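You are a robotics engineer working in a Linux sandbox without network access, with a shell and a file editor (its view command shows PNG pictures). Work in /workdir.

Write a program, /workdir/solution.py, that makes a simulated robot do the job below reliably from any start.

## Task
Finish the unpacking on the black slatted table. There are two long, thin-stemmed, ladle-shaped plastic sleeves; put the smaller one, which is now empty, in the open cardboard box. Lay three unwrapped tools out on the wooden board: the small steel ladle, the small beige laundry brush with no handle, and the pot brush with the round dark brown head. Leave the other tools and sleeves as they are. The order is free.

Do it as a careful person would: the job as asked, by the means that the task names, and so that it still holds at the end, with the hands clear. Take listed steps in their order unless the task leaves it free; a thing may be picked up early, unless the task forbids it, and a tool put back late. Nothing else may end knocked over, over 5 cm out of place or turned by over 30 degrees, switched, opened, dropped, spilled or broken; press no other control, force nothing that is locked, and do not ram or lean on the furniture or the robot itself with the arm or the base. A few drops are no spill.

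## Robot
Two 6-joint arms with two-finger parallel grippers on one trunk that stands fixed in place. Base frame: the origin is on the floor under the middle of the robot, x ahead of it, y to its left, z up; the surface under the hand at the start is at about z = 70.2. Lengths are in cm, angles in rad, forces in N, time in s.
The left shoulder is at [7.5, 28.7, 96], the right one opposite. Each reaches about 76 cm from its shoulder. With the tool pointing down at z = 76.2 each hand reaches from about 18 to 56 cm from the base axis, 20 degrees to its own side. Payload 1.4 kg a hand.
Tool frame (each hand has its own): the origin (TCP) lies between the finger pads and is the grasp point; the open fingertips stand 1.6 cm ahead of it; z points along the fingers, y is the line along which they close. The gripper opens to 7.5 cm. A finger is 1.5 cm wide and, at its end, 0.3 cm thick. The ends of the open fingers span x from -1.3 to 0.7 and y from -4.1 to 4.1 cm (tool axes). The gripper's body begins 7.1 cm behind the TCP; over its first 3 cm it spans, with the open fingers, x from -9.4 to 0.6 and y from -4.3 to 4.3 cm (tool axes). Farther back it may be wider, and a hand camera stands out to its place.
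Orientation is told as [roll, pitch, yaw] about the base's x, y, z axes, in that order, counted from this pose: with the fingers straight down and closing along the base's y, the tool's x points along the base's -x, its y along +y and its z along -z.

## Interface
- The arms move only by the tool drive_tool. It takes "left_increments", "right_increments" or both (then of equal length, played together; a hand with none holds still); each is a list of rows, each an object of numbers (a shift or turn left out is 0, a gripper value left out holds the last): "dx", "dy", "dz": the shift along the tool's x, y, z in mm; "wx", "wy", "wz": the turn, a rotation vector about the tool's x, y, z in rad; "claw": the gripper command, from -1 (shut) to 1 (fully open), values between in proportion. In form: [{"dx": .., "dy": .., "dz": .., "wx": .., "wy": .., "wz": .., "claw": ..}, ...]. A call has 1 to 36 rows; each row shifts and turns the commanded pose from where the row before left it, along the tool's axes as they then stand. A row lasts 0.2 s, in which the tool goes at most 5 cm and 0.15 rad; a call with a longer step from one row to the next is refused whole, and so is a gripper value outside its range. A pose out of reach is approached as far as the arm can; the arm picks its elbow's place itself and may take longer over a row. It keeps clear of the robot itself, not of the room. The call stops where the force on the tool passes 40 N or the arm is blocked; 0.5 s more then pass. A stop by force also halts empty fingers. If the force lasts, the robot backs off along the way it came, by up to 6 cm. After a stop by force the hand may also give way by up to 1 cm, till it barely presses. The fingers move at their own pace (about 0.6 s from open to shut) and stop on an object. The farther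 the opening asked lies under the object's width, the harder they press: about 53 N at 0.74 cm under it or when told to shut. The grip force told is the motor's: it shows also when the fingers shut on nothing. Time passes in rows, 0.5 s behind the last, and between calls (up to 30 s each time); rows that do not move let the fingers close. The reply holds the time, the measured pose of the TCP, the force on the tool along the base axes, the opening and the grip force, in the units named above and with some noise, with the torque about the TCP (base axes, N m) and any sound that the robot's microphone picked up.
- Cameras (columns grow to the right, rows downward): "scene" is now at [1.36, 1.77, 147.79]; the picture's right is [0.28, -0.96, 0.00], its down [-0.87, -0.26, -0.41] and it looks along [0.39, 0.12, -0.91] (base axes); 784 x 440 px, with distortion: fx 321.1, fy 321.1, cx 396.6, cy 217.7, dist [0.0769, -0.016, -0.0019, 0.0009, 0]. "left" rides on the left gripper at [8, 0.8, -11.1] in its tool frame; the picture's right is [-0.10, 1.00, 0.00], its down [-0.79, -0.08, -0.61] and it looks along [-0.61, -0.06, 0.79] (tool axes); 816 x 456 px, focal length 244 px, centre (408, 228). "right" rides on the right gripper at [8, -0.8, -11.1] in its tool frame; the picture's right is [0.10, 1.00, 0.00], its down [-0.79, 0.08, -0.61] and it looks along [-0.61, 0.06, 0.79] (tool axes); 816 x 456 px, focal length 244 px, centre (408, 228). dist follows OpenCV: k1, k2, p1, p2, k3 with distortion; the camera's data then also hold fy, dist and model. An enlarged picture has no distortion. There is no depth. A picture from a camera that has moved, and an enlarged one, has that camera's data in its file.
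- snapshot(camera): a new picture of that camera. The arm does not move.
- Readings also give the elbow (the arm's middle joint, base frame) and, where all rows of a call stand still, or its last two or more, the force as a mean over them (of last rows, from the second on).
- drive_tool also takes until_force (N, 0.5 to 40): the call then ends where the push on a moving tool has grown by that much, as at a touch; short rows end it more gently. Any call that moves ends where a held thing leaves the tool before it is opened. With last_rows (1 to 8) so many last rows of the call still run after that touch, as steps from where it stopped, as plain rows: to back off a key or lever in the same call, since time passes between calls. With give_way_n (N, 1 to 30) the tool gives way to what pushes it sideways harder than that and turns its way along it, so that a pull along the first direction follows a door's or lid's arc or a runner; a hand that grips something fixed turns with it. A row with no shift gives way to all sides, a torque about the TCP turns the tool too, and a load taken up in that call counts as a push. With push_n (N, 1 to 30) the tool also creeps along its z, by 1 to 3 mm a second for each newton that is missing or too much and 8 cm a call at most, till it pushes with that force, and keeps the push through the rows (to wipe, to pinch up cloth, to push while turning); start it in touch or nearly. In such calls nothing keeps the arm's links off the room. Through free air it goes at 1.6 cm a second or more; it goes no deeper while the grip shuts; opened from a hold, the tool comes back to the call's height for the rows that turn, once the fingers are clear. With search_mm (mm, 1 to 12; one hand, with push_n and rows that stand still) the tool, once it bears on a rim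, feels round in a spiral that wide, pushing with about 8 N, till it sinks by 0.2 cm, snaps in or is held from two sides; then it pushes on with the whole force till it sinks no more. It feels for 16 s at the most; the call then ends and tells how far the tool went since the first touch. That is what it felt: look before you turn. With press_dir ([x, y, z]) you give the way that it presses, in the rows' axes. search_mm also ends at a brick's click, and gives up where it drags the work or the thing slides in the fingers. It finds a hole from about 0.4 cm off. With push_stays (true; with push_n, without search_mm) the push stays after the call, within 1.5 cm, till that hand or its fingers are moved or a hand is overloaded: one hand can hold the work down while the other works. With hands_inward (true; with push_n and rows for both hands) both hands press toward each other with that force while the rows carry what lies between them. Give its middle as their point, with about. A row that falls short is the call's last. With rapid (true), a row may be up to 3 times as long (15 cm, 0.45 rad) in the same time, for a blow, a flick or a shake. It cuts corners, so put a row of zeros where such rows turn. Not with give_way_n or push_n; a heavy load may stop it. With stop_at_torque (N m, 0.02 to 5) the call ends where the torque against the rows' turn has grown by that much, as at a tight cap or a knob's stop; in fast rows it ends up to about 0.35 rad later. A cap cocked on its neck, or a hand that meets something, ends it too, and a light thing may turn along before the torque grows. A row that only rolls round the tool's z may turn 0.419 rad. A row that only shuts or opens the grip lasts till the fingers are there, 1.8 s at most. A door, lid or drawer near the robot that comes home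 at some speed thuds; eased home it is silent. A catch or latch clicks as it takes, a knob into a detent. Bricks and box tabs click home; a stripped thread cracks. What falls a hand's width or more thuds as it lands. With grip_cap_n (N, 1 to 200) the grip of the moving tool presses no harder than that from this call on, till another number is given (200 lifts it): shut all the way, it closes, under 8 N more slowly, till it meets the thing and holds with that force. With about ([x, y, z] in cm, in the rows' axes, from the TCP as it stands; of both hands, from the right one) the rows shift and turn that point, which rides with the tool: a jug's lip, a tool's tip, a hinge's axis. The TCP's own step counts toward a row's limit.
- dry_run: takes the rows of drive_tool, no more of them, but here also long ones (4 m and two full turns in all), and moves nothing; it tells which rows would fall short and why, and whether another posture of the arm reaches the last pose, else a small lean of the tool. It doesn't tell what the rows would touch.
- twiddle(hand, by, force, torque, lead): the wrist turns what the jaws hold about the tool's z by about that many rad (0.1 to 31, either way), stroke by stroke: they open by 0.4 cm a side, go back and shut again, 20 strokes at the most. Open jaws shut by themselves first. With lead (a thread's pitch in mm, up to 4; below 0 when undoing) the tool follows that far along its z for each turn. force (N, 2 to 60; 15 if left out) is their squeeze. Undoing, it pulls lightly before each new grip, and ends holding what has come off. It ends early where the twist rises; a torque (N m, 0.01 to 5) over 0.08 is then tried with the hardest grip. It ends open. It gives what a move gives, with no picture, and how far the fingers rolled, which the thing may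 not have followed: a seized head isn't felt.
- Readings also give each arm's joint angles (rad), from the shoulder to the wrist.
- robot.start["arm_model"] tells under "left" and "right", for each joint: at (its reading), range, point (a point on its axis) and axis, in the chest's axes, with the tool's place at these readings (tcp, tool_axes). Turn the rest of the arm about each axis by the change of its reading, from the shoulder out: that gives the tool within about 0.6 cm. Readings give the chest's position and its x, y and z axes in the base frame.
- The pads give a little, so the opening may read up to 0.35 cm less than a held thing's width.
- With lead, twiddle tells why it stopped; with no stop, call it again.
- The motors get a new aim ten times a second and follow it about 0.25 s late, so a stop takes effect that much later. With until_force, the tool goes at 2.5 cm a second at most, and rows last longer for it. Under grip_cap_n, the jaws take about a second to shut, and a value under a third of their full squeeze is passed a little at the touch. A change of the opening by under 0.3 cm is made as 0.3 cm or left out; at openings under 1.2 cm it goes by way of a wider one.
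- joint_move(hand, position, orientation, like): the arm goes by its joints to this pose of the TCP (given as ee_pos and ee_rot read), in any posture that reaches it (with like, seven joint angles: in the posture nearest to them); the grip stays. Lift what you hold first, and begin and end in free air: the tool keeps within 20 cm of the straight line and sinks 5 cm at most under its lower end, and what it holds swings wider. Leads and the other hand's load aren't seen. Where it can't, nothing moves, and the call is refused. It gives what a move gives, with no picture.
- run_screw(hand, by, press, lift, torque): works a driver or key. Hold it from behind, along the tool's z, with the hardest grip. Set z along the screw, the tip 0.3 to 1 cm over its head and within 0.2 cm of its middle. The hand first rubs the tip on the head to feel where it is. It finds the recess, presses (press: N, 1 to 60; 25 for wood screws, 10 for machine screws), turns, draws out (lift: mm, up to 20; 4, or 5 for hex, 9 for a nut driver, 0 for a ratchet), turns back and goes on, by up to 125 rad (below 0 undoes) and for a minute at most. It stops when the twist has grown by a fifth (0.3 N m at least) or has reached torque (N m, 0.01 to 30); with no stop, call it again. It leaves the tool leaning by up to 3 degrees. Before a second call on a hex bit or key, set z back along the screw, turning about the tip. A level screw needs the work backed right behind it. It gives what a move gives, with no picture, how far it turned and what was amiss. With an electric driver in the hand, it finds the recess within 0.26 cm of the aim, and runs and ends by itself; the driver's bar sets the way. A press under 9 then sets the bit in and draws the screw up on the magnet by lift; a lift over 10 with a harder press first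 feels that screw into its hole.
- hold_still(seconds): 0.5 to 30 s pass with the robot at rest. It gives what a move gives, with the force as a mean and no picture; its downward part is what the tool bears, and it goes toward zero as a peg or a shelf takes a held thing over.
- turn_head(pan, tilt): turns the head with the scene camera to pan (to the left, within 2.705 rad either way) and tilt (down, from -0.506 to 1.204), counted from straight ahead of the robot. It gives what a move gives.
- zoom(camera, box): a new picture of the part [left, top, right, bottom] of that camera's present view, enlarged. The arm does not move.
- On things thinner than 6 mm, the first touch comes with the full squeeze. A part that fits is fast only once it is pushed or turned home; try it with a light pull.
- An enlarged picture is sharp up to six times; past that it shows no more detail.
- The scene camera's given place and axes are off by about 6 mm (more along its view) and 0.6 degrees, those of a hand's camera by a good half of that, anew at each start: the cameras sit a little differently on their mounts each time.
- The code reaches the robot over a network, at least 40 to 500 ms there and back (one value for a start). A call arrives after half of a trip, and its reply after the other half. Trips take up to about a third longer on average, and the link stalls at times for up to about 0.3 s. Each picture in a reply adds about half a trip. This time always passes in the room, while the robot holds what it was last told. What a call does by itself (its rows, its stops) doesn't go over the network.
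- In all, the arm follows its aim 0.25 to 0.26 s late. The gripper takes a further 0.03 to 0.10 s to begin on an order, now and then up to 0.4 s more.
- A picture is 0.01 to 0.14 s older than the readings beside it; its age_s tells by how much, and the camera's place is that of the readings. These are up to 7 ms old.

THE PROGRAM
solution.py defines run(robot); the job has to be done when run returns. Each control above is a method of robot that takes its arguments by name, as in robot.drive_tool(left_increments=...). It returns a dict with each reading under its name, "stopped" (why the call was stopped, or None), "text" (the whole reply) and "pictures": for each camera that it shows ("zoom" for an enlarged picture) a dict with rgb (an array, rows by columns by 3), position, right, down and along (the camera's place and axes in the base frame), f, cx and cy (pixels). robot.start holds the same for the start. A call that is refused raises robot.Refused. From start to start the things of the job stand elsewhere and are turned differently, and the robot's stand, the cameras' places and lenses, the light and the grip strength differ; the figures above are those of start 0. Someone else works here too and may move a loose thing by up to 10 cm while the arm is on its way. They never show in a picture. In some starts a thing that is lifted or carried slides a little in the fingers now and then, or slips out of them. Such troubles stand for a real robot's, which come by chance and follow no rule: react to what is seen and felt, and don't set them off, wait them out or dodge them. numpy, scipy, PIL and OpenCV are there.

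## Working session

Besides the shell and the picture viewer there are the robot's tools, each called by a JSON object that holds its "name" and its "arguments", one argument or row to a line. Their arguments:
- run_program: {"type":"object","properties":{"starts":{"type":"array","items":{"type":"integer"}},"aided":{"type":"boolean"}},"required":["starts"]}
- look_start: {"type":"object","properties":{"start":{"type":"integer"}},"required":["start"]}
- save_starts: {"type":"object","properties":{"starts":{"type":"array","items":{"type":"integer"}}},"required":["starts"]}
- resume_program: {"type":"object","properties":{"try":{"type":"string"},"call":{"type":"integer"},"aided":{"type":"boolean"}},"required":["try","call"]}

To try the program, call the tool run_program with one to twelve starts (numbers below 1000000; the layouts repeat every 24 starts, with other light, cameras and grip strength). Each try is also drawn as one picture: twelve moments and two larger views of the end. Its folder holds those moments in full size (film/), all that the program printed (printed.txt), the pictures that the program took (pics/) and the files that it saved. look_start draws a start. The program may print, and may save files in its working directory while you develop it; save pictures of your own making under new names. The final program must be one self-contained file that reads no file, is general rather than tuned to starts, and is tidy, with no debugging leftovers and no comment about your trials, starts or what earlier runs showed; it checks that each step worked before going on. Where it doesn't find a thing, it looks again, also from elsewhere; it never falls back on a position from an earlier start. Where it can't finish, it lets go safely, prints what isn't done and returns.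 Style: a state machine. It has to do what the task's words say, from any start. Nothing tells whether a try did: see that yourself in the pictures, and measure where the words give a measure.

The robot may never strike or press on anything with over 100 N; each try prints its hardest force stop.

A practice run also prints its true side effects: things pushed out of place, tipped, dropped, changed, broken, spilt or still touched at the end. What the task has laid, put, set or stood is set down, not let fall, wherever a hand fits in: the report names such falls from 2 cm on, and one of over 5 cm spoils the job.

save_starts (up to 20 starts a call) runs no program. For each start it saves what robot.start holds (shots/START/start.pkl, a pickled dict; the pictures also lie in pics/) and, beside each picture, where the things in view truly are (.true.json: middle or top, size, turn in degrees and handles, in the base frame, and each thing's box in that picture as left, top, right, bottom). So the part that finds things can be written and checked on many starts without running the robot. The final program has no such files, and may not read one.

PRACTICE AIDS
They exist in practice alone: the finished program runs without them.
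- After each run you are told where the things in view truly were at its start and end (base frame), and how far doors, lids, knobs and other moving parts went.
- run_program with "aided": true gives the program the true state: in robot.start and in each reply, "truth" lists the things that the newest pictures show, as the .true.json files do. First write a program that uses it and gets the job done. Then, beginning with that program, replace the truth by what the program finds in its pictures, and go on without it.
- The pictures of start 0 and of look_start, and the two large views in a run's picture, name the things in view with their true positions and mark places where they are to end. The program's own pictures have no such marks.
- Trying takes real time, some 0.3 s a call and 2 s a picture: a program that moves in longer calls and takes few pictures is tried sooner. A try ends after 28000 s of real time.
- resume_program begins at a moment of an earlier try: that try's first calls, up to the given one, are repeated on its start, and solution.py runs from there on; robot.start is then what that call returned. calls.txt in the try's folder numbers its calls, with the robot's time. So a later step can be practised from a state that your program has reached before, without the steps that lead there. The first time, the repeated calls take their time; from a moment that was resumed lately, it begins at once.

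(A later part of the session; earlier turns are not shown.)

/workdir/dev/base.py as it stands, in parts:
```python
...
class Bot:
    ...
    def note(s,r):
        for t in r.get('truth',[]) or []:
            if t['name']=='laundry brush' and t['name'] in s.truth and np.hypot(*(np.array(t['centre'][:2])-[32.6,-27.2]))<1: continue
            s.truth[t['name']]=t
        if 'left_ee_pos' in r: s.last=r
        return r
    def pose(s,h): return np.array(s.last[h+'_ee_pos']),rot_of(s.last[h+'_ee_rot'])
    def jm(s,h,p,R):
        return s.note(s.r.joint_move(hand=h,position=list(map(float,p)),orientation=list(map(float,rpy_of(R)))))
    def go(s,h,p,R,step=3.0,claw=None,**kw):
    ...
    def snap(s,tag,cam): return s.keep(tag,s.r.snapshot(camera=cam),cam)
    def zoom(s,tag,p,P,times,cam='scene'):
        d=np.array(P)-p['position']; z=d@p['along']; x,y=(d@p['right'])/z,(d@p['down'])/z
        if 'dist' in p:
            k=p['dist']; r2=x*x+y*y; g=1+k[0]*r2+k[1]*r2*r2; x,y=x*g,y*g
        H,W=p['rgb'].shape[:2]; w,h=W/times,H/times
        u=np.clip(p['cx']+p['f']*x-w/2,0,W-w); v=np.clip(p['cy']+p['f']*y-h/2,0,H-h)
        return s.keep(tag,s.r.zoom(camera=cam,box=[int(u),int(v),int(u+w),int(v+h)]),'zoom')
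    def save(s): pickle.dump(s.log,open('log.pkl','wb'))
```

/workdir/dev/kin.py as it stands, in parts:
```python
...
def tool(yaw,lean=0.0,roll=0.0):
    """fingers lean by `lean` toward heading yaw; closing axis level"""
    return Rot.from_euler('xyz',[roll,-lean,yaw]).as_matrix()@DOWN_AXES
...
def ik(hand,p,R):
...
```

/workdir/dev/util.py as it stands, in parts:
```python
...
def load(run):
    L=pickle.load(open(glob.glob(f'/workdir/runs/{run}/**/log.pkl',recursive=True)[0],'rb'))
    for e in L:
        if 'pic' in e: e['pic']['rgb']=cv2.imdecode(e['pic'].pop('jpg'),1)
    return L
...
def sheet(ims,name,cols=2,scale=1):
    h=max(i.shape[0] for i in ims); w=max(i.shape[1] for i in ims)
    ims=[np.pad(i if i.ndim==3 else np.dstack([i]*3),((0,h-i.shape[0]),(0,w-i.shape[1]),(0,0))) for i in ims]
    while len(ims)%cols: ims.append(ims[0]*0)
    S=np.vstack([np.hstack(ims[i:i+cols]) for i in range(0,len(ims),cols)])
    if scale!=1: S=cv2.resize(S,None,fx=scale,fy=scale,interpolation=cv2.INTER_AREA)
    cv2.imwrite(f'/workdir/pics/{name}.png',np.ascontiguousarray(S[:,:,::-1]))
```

View /workdir/pics/a.png

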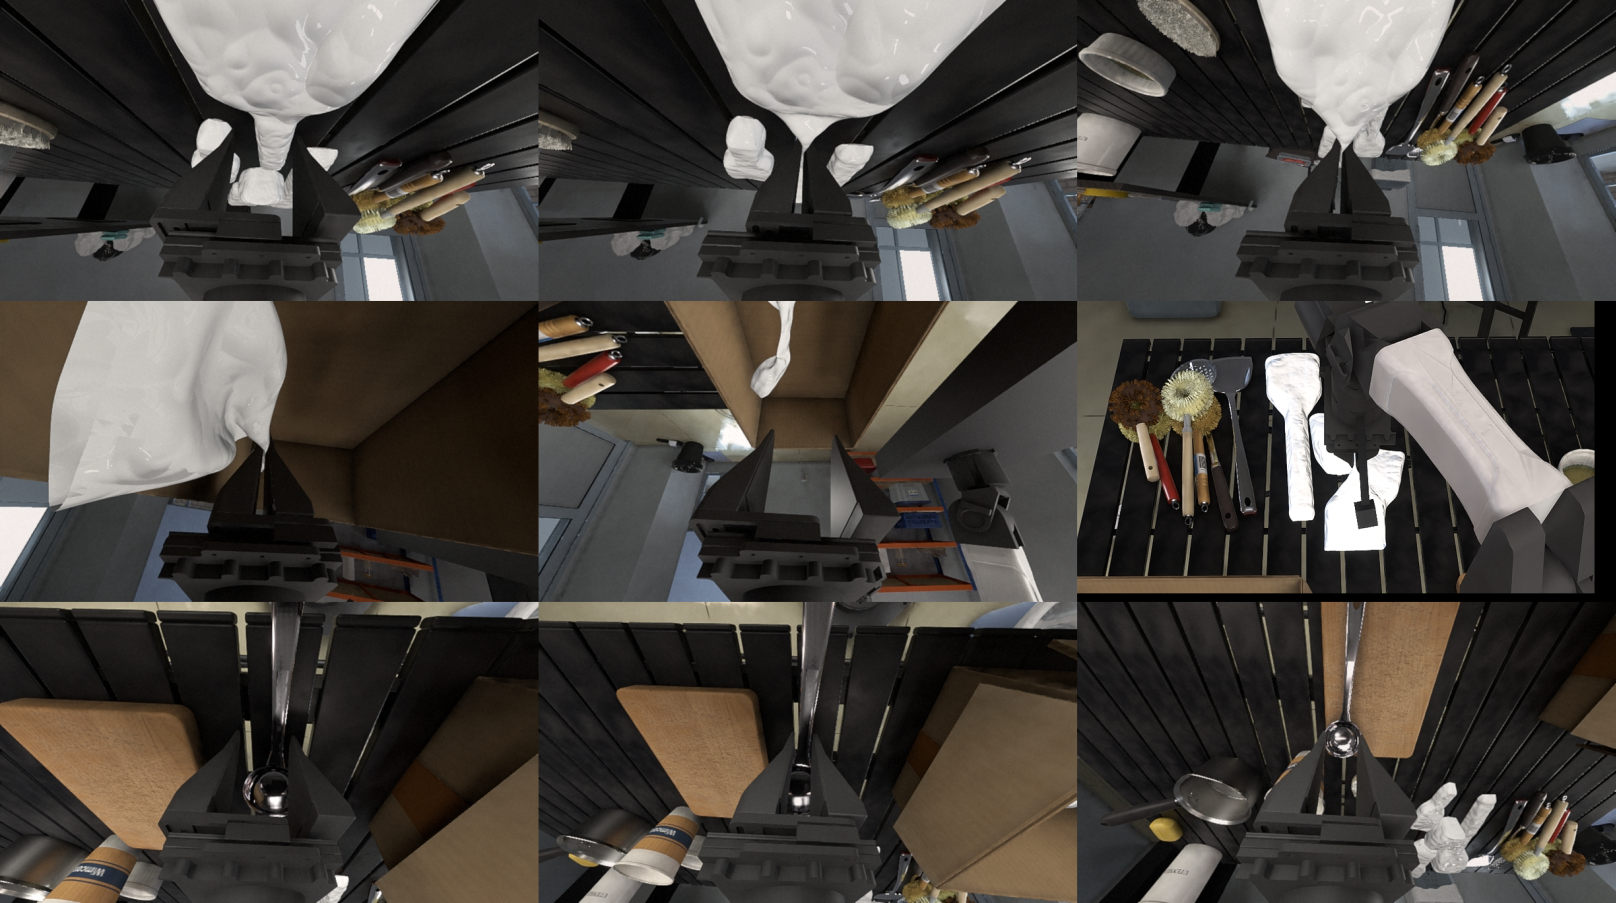

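View /workdir/pics/b.png

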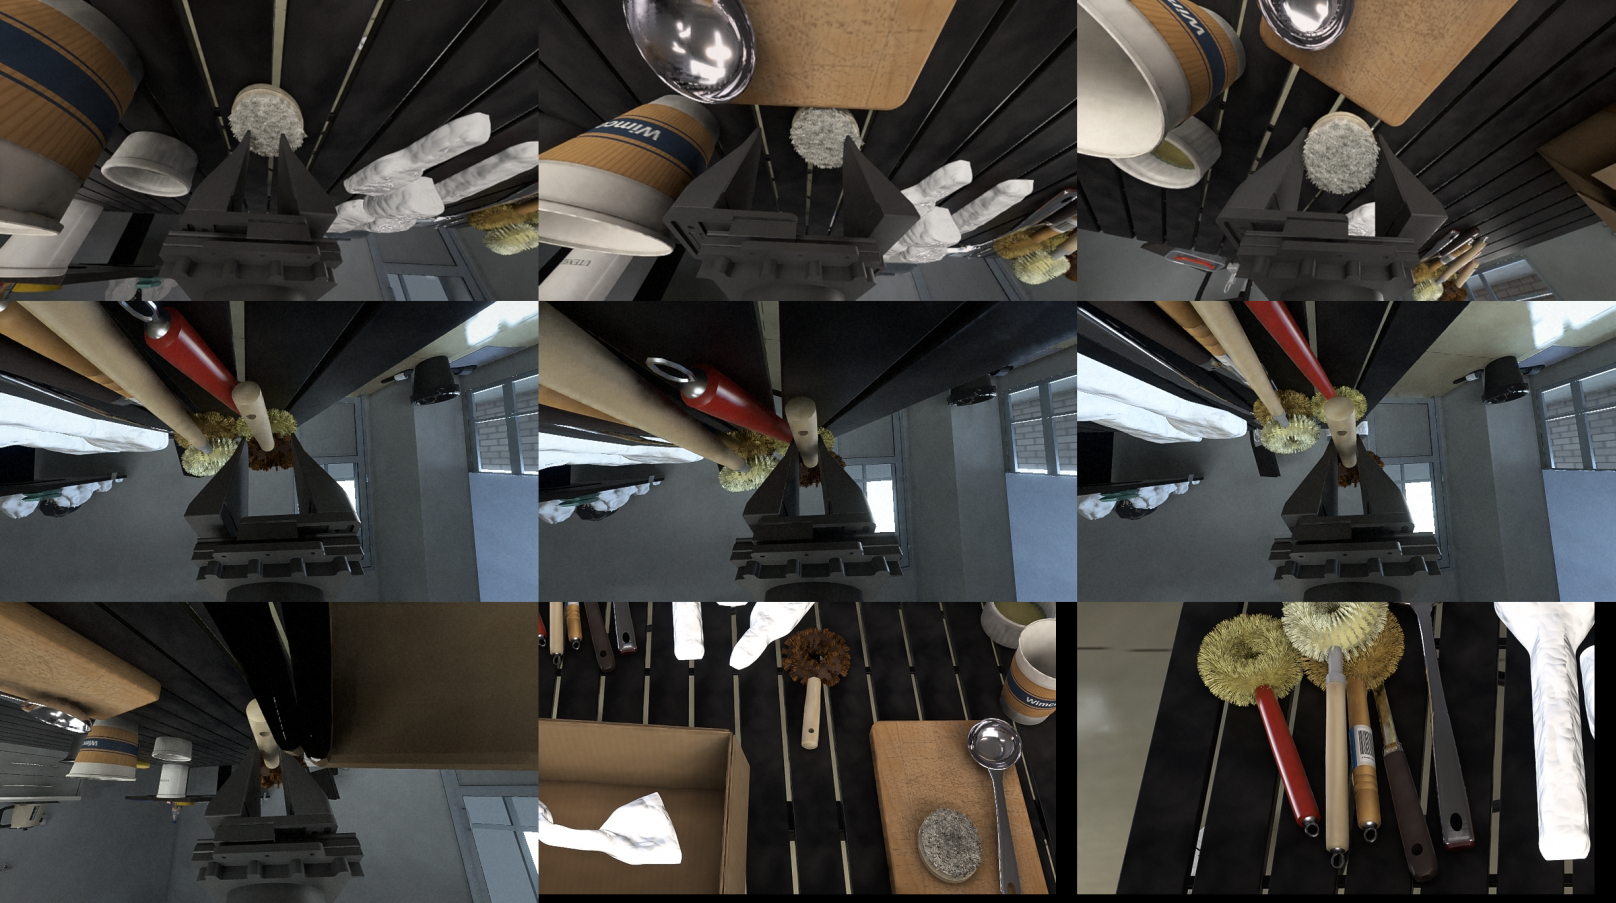

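```bash
cd /workdir/dev; ls ../runs/007_start0/film; sed -n 14,30p ../runs/007_start0/calls.txt | tr '\n' ';'; python3 - <<'E'
from util import *
L=load('007_start0')
H=[e for e in L if e['tag']=='h']
for i in (4,5,6): print(H[i]['state']['right_joint angles'],H[i]['state']['right_elbow'],H[i]['truth']['dispatch carton'])
import glob
F=sorted(glob.glob('/workdir/runs/007_start0/film/*.png'))
sheet([H[5]['pic']['rgb']]+[cv2.imread(f)[:,:,::-1] for f in F[2:5]],'a',2,.8)
E
```

```text
00_0s.png
01_11s.png
02_22s.png
03_33s.png
04_46s.png
05_56s.png
06_66s.png
07_78s.png
08_91s.png
09_102s.png
10_116s.png
11_127s.png
14 20.7 s snapshot;15 22.4 s drive_tool;16 22.5 s snapshot;17 24.9 s drive_tool;18 25.0 s snapshot;19 25.2 s zoom;20 28.1 s drive_tool;21 29.9 s drive_tool;22 30.0 s snapshot;23 33.3 s drive_tool;24 33.4 s snapshot;25 35.1 s drive_tool;26 37.1 s drive_tool;27 37.2 s snapshot;28 40.7 s drive_tool;29 42.3 s drive_tool;30 43.1 s drive_tool;[0.496, 1.206, 0.0, 0.321, 1.091, 1.805, 0.379] [29.41, -17.3, 105.4] {'name': 'dispatch carton', 'centre': [34.7, 16.8, 76.7], 'size': [34.8, 22.7, 13.0], 'yaw': -90.0, 'tilt': 0, 'foot_top_z': [70.2, 83.2]}
[0.852, 0.871, 0.0, 0.932, 0.84, 1.398, -0.499] [20.58, -13.29, 112.99] {'name': 'dispatch carton', 'centre': [34.7, 16.8, 76.7], 'size': [34.8, 22.7, 13.0], 'yaw': -90.0, 'tilt': 0, 'foot_top_z': [70.2, 83.2]}
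[0.944, 1.004, 0.0, 1.166, 0.351, 1.319, -0.539] [20.2, -10.3, 110.18] {'name': 'dispatch carton', 'centre': [34.7, 16.8, 76.7], 'size': [34.8, 22.7, 13.0], 'yaw': -90.0, 'tilt': 0, 'foot_top_z': [70.1, 83.2]}
```

View /workdir/pics/a.png

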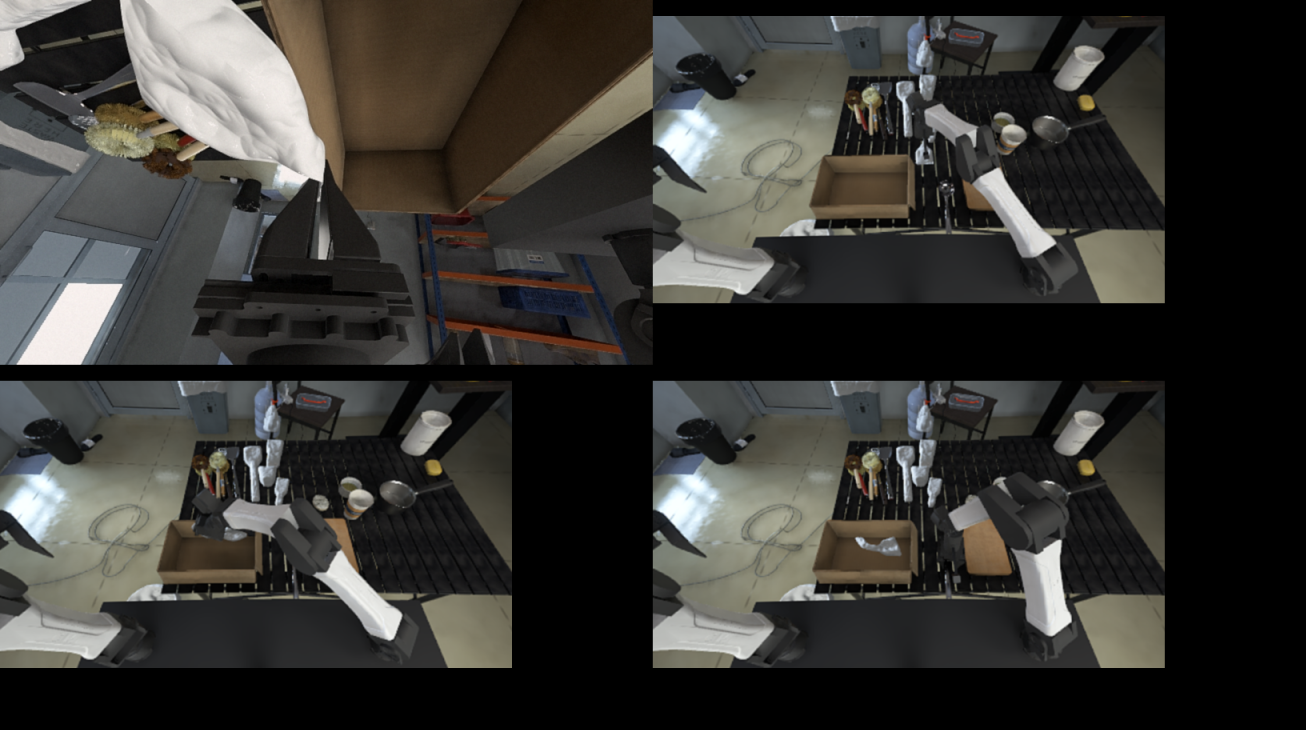

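```bash
cd /workdir/dev; cat > exp3.py <<'E'
def minlean(h,P,yaw,lo=0):
    for d in range(lo,60,2):
        q,m=ik(h,P,tool(yaw,np.radians(d)))
        if q is not None and m>0.6: return np.radians(d)
def run(robot):
    b=Bot(robot)
    b.jm('left',[20,50,102],tool(0.9)); b.jm('right',[20,-50,102],tool(-0.9))
    b.note(robot.turn_head(pan=0.0,tilt=1.0))
    p=b.snap('scene','scene')
    T=b.truth; B=np.array(T['wooden board']['centre'])
    def claw(h,c,**kw):
        r=b.note(robot.drive_tool(**{h+'_increments':[{'claw':c}]+[{}]*2},**kw)); print('claw',c,r[h+'_opening'],r[h+'_finger_force'],r['stopped'])
    def tr(n): print('   TRUE',{k:v for k,v in T[n].items() if k not in('name','size')})
    U=np.array([0,0,1.])
    S=np.array(T['sauce ladle sleeve']['centre']); P=np.array([S[0]+1,S[1]+.2,72.9]); l=minlean('right',P,0.06)+.03; R=tool(0.06,l)
    C=np.array(T['dispatch carton']['centre']); R2=tool(np.pi/2,l); Q=np.array([C[0],C[1]+1,73.5])
    b.go('right',[35,-25,98],tool(0,.3)); b.go('right',P+[-2,0,18],R,claw=0.4)
    print('empty'); b.go('right',Q+[0,0,17],R2); b.go('right',P+[-2,0,18],R)
    b.go('right',P+[0,0,5],R); b.go('right',P+[0,0,5],R); b.go('right',P,R,step=1)
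    claw('right',-.6,grip_cap_n=8); b.snap('h','right'); claw('right',-.8,grip_cap_n=8); b.snap('h','right'); tr('sauce ladle sleeve')
    b.go('right',P+[0,0,5],R,step=1); b.snap('h','right'); tr('sauce ladle sleeve')
    A=P+[-3,0,21]; b.go('right',A,R,step=2); b.snap('h','right');  tr('sauce ladle sleeve')
    for f in (.2,.4,.6,.8,1):
        b.go('right',A+(Q+U*20-A)*f,tool(.06+1.51*f,l),step=1.5); b.snap('h','right');  tr('sauce ladle sleeve')
    b.go('right',Q,R2,step=1.5); b.snap('h','right');tr('sauce ladle sleeve'); claw('right',.2); b.go('right',Q+[0,0,20],R2); b.snap('h','right');tr('sauce ladle sleeve')
    t=T['laundry brush']; P=np.array(t['centre']); P[2]=72.6+1.7; l=minlean('right',P,0,26); R=tool(0,l)
    b.go('right',P+U*18,R,claw=-.4); b.go('right',P+U*2,R);  b.go('right',P+U*.7,R); b.snap('d','right')
    dn=R.T@-U; d=R.T@np.array([-5,0,0.])
    for pn in (2,4):
        r=b.note(robot.drive_tool(right_increments=[{}]*5,push_n=pn,press_dir=list(dn))); print(r['text'][:120].replace('\n',';'),r['right_ee_pos'],r['right_force'],r['stopped'])
        r=b.note(robot.drive_tool(right_increments=[dict(dx=d[0],dy=d[1],dz=d[2])]*8,push_n=pn,press_dir=list(dn))); print(r['right_ee_pos'],r['right_ee_rot'],r['right_force'],r['stopped'])
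        b.snap('d','right'); tr('laundry brush')
    b.go('right',b.pose('right')[0]+U*6,R); b.snap('d','right'); tr('laundry brush')
    b.save()
E
cat kin.py base.py exp3.py > ../solution.py
```

```text
(no output)
```

{"name": "run_program", "arguments": {
  "starts": [0],
  "aided": true
}}

```text
start 0: the program ran to its end; ended at 64 s after 46 calls; force stops 0; side effects: none; picture: runs/008_start0/film.png
truly, at the start (base frame, cm): sauce ladle sleeve middle [59.9, -3.5, 70.9]; dispatch carton middle [34.7, 16.8, 76.7], turned -90.0 degrees; sauce ladle middle [28.4, -12.7, 70.6], turned -1.0 degrees; wooden board middle [40.0, -28.0, 71.3], turned 0.0 degrees; laundry brush middle [61.0, -27.5, 71.4], turned -155.0 degrees; coir pot brush middle [77.7, 27.1, 74.6], turned 16.0 degrees; paper cup middle [55.5, -40.0, 75.8], turned -90.0 degrees
truly, at the end (base frame, cm): sauce ladle sleeve middle [59.0, -4.5, 71.1]; dispatch carton middle [34.8, 16.5, 76.7], turned -91.0 degrees; sauce ladle middle [28.4, -12.7, 70.6], turned -1.0 degrees; wooden board middle [40.0, -28.0, 71.3], turned 0.0 degrees; laundry brush middle [55.9, -27.4, 71.4], turned -154.0 degrees; coir pot brush middle [77.7, 27.1, 74.6], turned 16.0 degrees; paper cup middle [55.5, -40.0, 75.8], turned -90.0 degrees; oil dish middle [68.5, -41.5, 72.5], turned -90.0 degrees; flat brush sleeve middle [67.8, -10.0, 71.0]; laundry brush sleeve middle [77.3, -3.9, 71.8]; burnt milk pan middle [62.0, -65.0, 75.1], turned -80.0 degrees; ladle sleeve middle [79.9, 2.7, 71.1]; shoe brush sleeve middle [92.8, -7.7, 71.4]
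 71.1], 'corners': [[70.4, -3.9, 70.4], [48.3, 0.0, 71.2], [47.8, -8.1, 71.1], [70.3, -6.3, 70.4]], 'top_z': 73.1}
go right [44.   9.4 93.7] err [-0.02  0.08  0.13] [ 0.4 -0.1 -0.3] F [2.4, 2.3, -0.4] open 0.75
   TRUE {'centre': [59.0, -4.5, 71.1], 'corners': [[70.4, -3.9, 70.4], [48.3, 0.0, 71.2], [47.8, -8.1, 71.1], [70.3, -6.3, 70.4]], 'top_z': 73.1}
go right [39.3 13.6 93.6] err [-0.09  0.05  1.3 ] [ 1.1 -1.1 -0.1] F [-4.1, -5.6, -2.0] open 0.75
   TRUE {'centre': [59.0, -4.5, 71.1], 'corners': [[70.4, -3.9, 70.4], [48.3, 0.0, 71.2], [47.8, -8.1, 71.1], [70.3, -6.3, 70.4]], 'top_z': 73.1}
go right [34.7 17.8 93.5] err [-0.04 -0.16 -0.15] [-0.3  0.2  0.1] F [-8.1, -10.0, -3.4] open 0.75
   TRUE {'centre': [59.0, -4.5, 71.1], 'corners': [[70.4, -3.9, 70.4], [48.3, 0.0, 71.2], [47.8, -8.1, 71.1], [70.3, -6.3, 70.4]], 'top_z': 73.1}
go right [34.7 17.8 73.5] err [0.57 0.09 4.53] [-1.  -1.7 -1.1] F [-4.0, -5.1, 18.0] open 0.75
   TRUE {'centre': [59.0, -4.5, 71.1], 'corners': [[70.4, -3.9, 70.4], [48.3, 0.0, 71.2], [47.8, -8.1, 71.1], [70.3, -6.3, 70.4]], 'top_z': 73.1}
claw 0.2 4.55 0.0 None
go right [34.7 17.8 93.5] err [-0.36 -0.4  -5.92] [-0.   2.7  1.7] F [-2.7, -1.7, -2.0] open 4.55
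   TRUE {'centre': [59.0, -4.5, 71.1], 'corners': [[70.4, -3.9, 70.4], [48.3, 0.0, 71.2], [47.8, -8.1, 71.1], [70.3, -6.3, 70.4]], 'top_z': 73.1}
go right [ 61.  -27.5  92.3] err [0.37 0.21 0.92] [ 1.  -0.8  1.1] F [1.3, 0.4, 1.2] open 2.15
go right [ 61.  -27.5  76.3] err [ 0.11 -0.05  0.34] [-0.2 -0.1 -0.4] F [-1.4, -0.3, 2.6] open 2.15
go right [ 61.  -27.5  75. ] err [-0.07 -0.05 -0.09] [-0.1  0.1 -0.3] F [-10.9, -1.6, 1.7] open 2.15
time: 56.5;left_ee_pos: [20.02, 50.14, 101.86];left_ee_rot: [0.005, -0.002, 0.902];left_force: [0.1, 0.7, 0.0];left_mean [60.9, -27.57, 74.76] [-7.3, -0.7, 4.5] None
[60.61, -27.54, 74.78] [0.002, -0.59, -0.007] [7.7, 0.3, 4.6] None
   TRUE {'centre': [61.0, -27.5, 71.4], 'yaw': -155.0, 'tilt': 0, 'foot_top_z': [70.2, 72.6]}
time: 60.4;left_ee_pos: [20.02, 50.13, 101.87];left_ee_rot: [0.005, -0.002, 0.902];left_force: [1.5, 0.9, 0.7];left_mean [60.58, -27.54, 74.73] [2.5, -0.8, 7.3] None
[59.17, -27.49, 74.66] [0.001, -0.689, -0.009] [4.6, -1.4, 6.6] None
   TRUE {'centre': [60.1, -27.5, 71.4], 'yaw': -155.0, 'tilt': 0, 'foot_top_z': [70.2, 72.6]}
go right [ 59.2 -27.5  80.7] err [-5.33 -0.06 -5.65] [-0.5 14.5 -0.1] F [-8.8, -1.1, 1.7] open 2.15
   TRUE {'centre': [55.9, -27.4, 71.4], 'yaw': -154.0, 'tilt': 0, 'foot_top_z': [70.2, 72.6]}
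```

```bash
cd /workdir/dev; head -22 ../runs/008_start0/printed.txt | cut -c1-200; python3 - <<'E'
from util import *
L=load('008_start0')
H=[e for e in L if e['tag']=='h']; D=[e for e in L if e['tag']=='d']
sheet([H[i]['pic']['rgb'] for i in(0,1,2,9)]+[D[i]['pic']['rgb'] for i in (2,3)],'a',3,.6)
E
```

```text
go right [ 35. -25.  98.] err [-0.3   0.05  0.24] [ 0.4 -0.   0. ] F [-1.5, -1.5, -2.6] open 7.5
go right [58.9 -3.3 90.9] err [0.26 0.42 0.76] [ 0.5 -1.1  0.3] F [-1.9, -1.2, 1.3] open 5.3
empty
go right [34.7 17.8 90.5] err [-0.06 -0.27 -0.13] [-0.5  0.1 -0.7] F [-7.5, -10.9, -1.7] open 5.3
go right [58.9 -3.3 90.9] err [-0.08  0.5  -0.07] [0.3 0.3 0.8] F [-3.0, -1.0, 2.0] open 5.3
go right [60.9 -3.3 77.9] err [0.16 0.11 0.28] [ 0.  -0.1 -0.3] F [-7.8, -4.5, 1.3] open 5.3
go right [60.9 -3.3 77.9] err [ 0.14  0.06 -0.03] [ 0.  -0.1 -0.2] F [2.5, 1.7, 1.0] open 5.3
go right [60.9 -3.3 72.9] err [ 0.14 -0.12  0.36] [-0.1 -0.4  0.1] F [-0.1, 1.6, 1.9] open 5.3
claw -0.6 1.4 0.0 None
claw -0.8 0.75 0.1 None
   TRUE {'centre': [59.8, -4.1, 71.1], 'corners': [[71.2, -3.2, 70.4], [49.1, 0.2, 71.2], [48.8, -8.0, 71.1], [71.1, -5.5, 70.3]], 'top_z': 73.0}
go right [60.9 -3.3 77.9] err [-0.46 -0.33 -1.78] [-0.9  1.6  0.2] F [-4.0, -2.5, -0.4] open 0.75
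   TRUE {'centre': [59.0, -4.5, 71.1], 'corners': [[70.4, -3.9, 70.4], [48.3, 0.0, 71.2], [47.8, -8.0, 71.1], [70.3, -6.3, 70.4]], 'top_z': 73.1}
go right [57.9 -3.3 93.9] err [ 0.26 -0.14  1.91] [ 1.1 -2.2  0.1] F [-3.3, -2.1, 1.1] open 0.75
   TRUE {'centre': [59.0, -4.5, 71.1], 'corners': [[70.4, -3.9, 70.4], [48.3, 0.0, 71.2], [47.8, -8.1, 71.1], [70.3, -6.3, 70.4]], 'top_z': 73.1}
go right [53.3  0.9 93.8] err [-0.1  -0.3  -1.71] [-1.2  1.8 -1.1] F [11.8, 9.5, 2.2] open 0.75
   TRUE {'centre': [59.0, -4.5, 71.1], 'corners': [[70.4, -3.9, 70.4], [48.3, 0.0, 71.2], [47.8, -8.1, 71.1], [70.3, -6.3, 70.4]], 'top_z': 73.1}
go right [48.6  5.1 93.7] err [-0.06  0.04  0.01] [-0.2 -0.1  0.3] F [0.3, 0.8, -1.4] open 0.75
   TRUE {'centre': [59.0, -4.5, 71.1], 'corners': [[70.4, -3.9, 70.4], [48.3, 0.0, 71.2], [47.8, -8.1, 71.1], [70.3, -6.3, 70.4]], 'top_z': 73.1}
go right [44.   9.4 93.7] err [-0.02  0.08  0.13] [ 0.4 -0.1 -0.3] F [2.4, 2.3, -0.4] open 0.75
   TRUE {'centre': [59.0, -4.5, 71.1], 'corners': [[70.4, -3.9, 70.4], [48.3, 0.0, 71.2], [47.8, -8.1, 71.1], [70.3, -6.3, 70.4]], 'top_z': 73.1}
go right [39.3 13.6 93.6] err [-0.09  0.05  1.3 ] [ 1.1 -1.1 -0.1] F [-4.1, -5.6, -2.0] open 0.75
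```

View /workdir/pics/a.png

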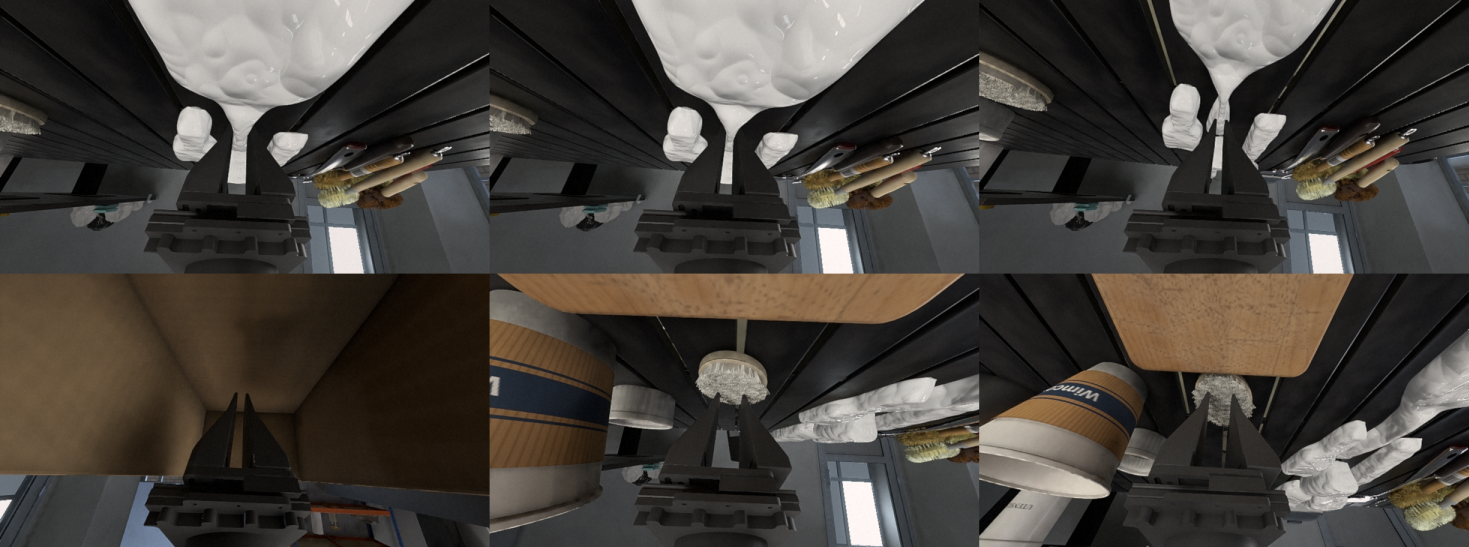

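```bash
cd /workdir/dev; cat > exp4.py <<'E'
def run(robot):
    b=Bot(robot)
    T=b.truth
    odd=T['wooden board']['centre'][0]>60
    for h,s in(('left',1),('right',-1)):
        p,R=b.pose(h)
        if p[2]<100: b.go(h,[p[0]+3,p[1],102],tool(0,0))
    b.jm('left',[15,52,104],tool(1.2)); b.jm('right',*(([15,-52,104],tool(-1.2)) if not odd else ([28,-15,104],tool(.6))))
    B=np.array(T['wooden board']['centre']); C=np.array(T['dispatch carton']['centre'])
    b.note(robot.turn_head(pan=-0.9 if odd else 0.0,tilt=1.0))
    p=b.snap('scene','scene')
    M=(B+C)/2
    b.zoom('wide',p,[45,-45,71] if odd else [50,-5,71],1.6)
    if not odd:
        for x in(36,70):
            for y in (16,-26): b.zoom('tile',p,[x,y,71],2.8)
    for n,t in(('wooden board',4),('dispatch carton',3),('sauce ladle',4),('laundry brush',6),('coir pot brush',6),('sauce ladle sleeve',4)):
        b.zoom(n,p,T[n]['centre'],t)
    b.save()
E
cat kin.py base.py exp4.py > ../solution.py
```

```text
(no output)
```

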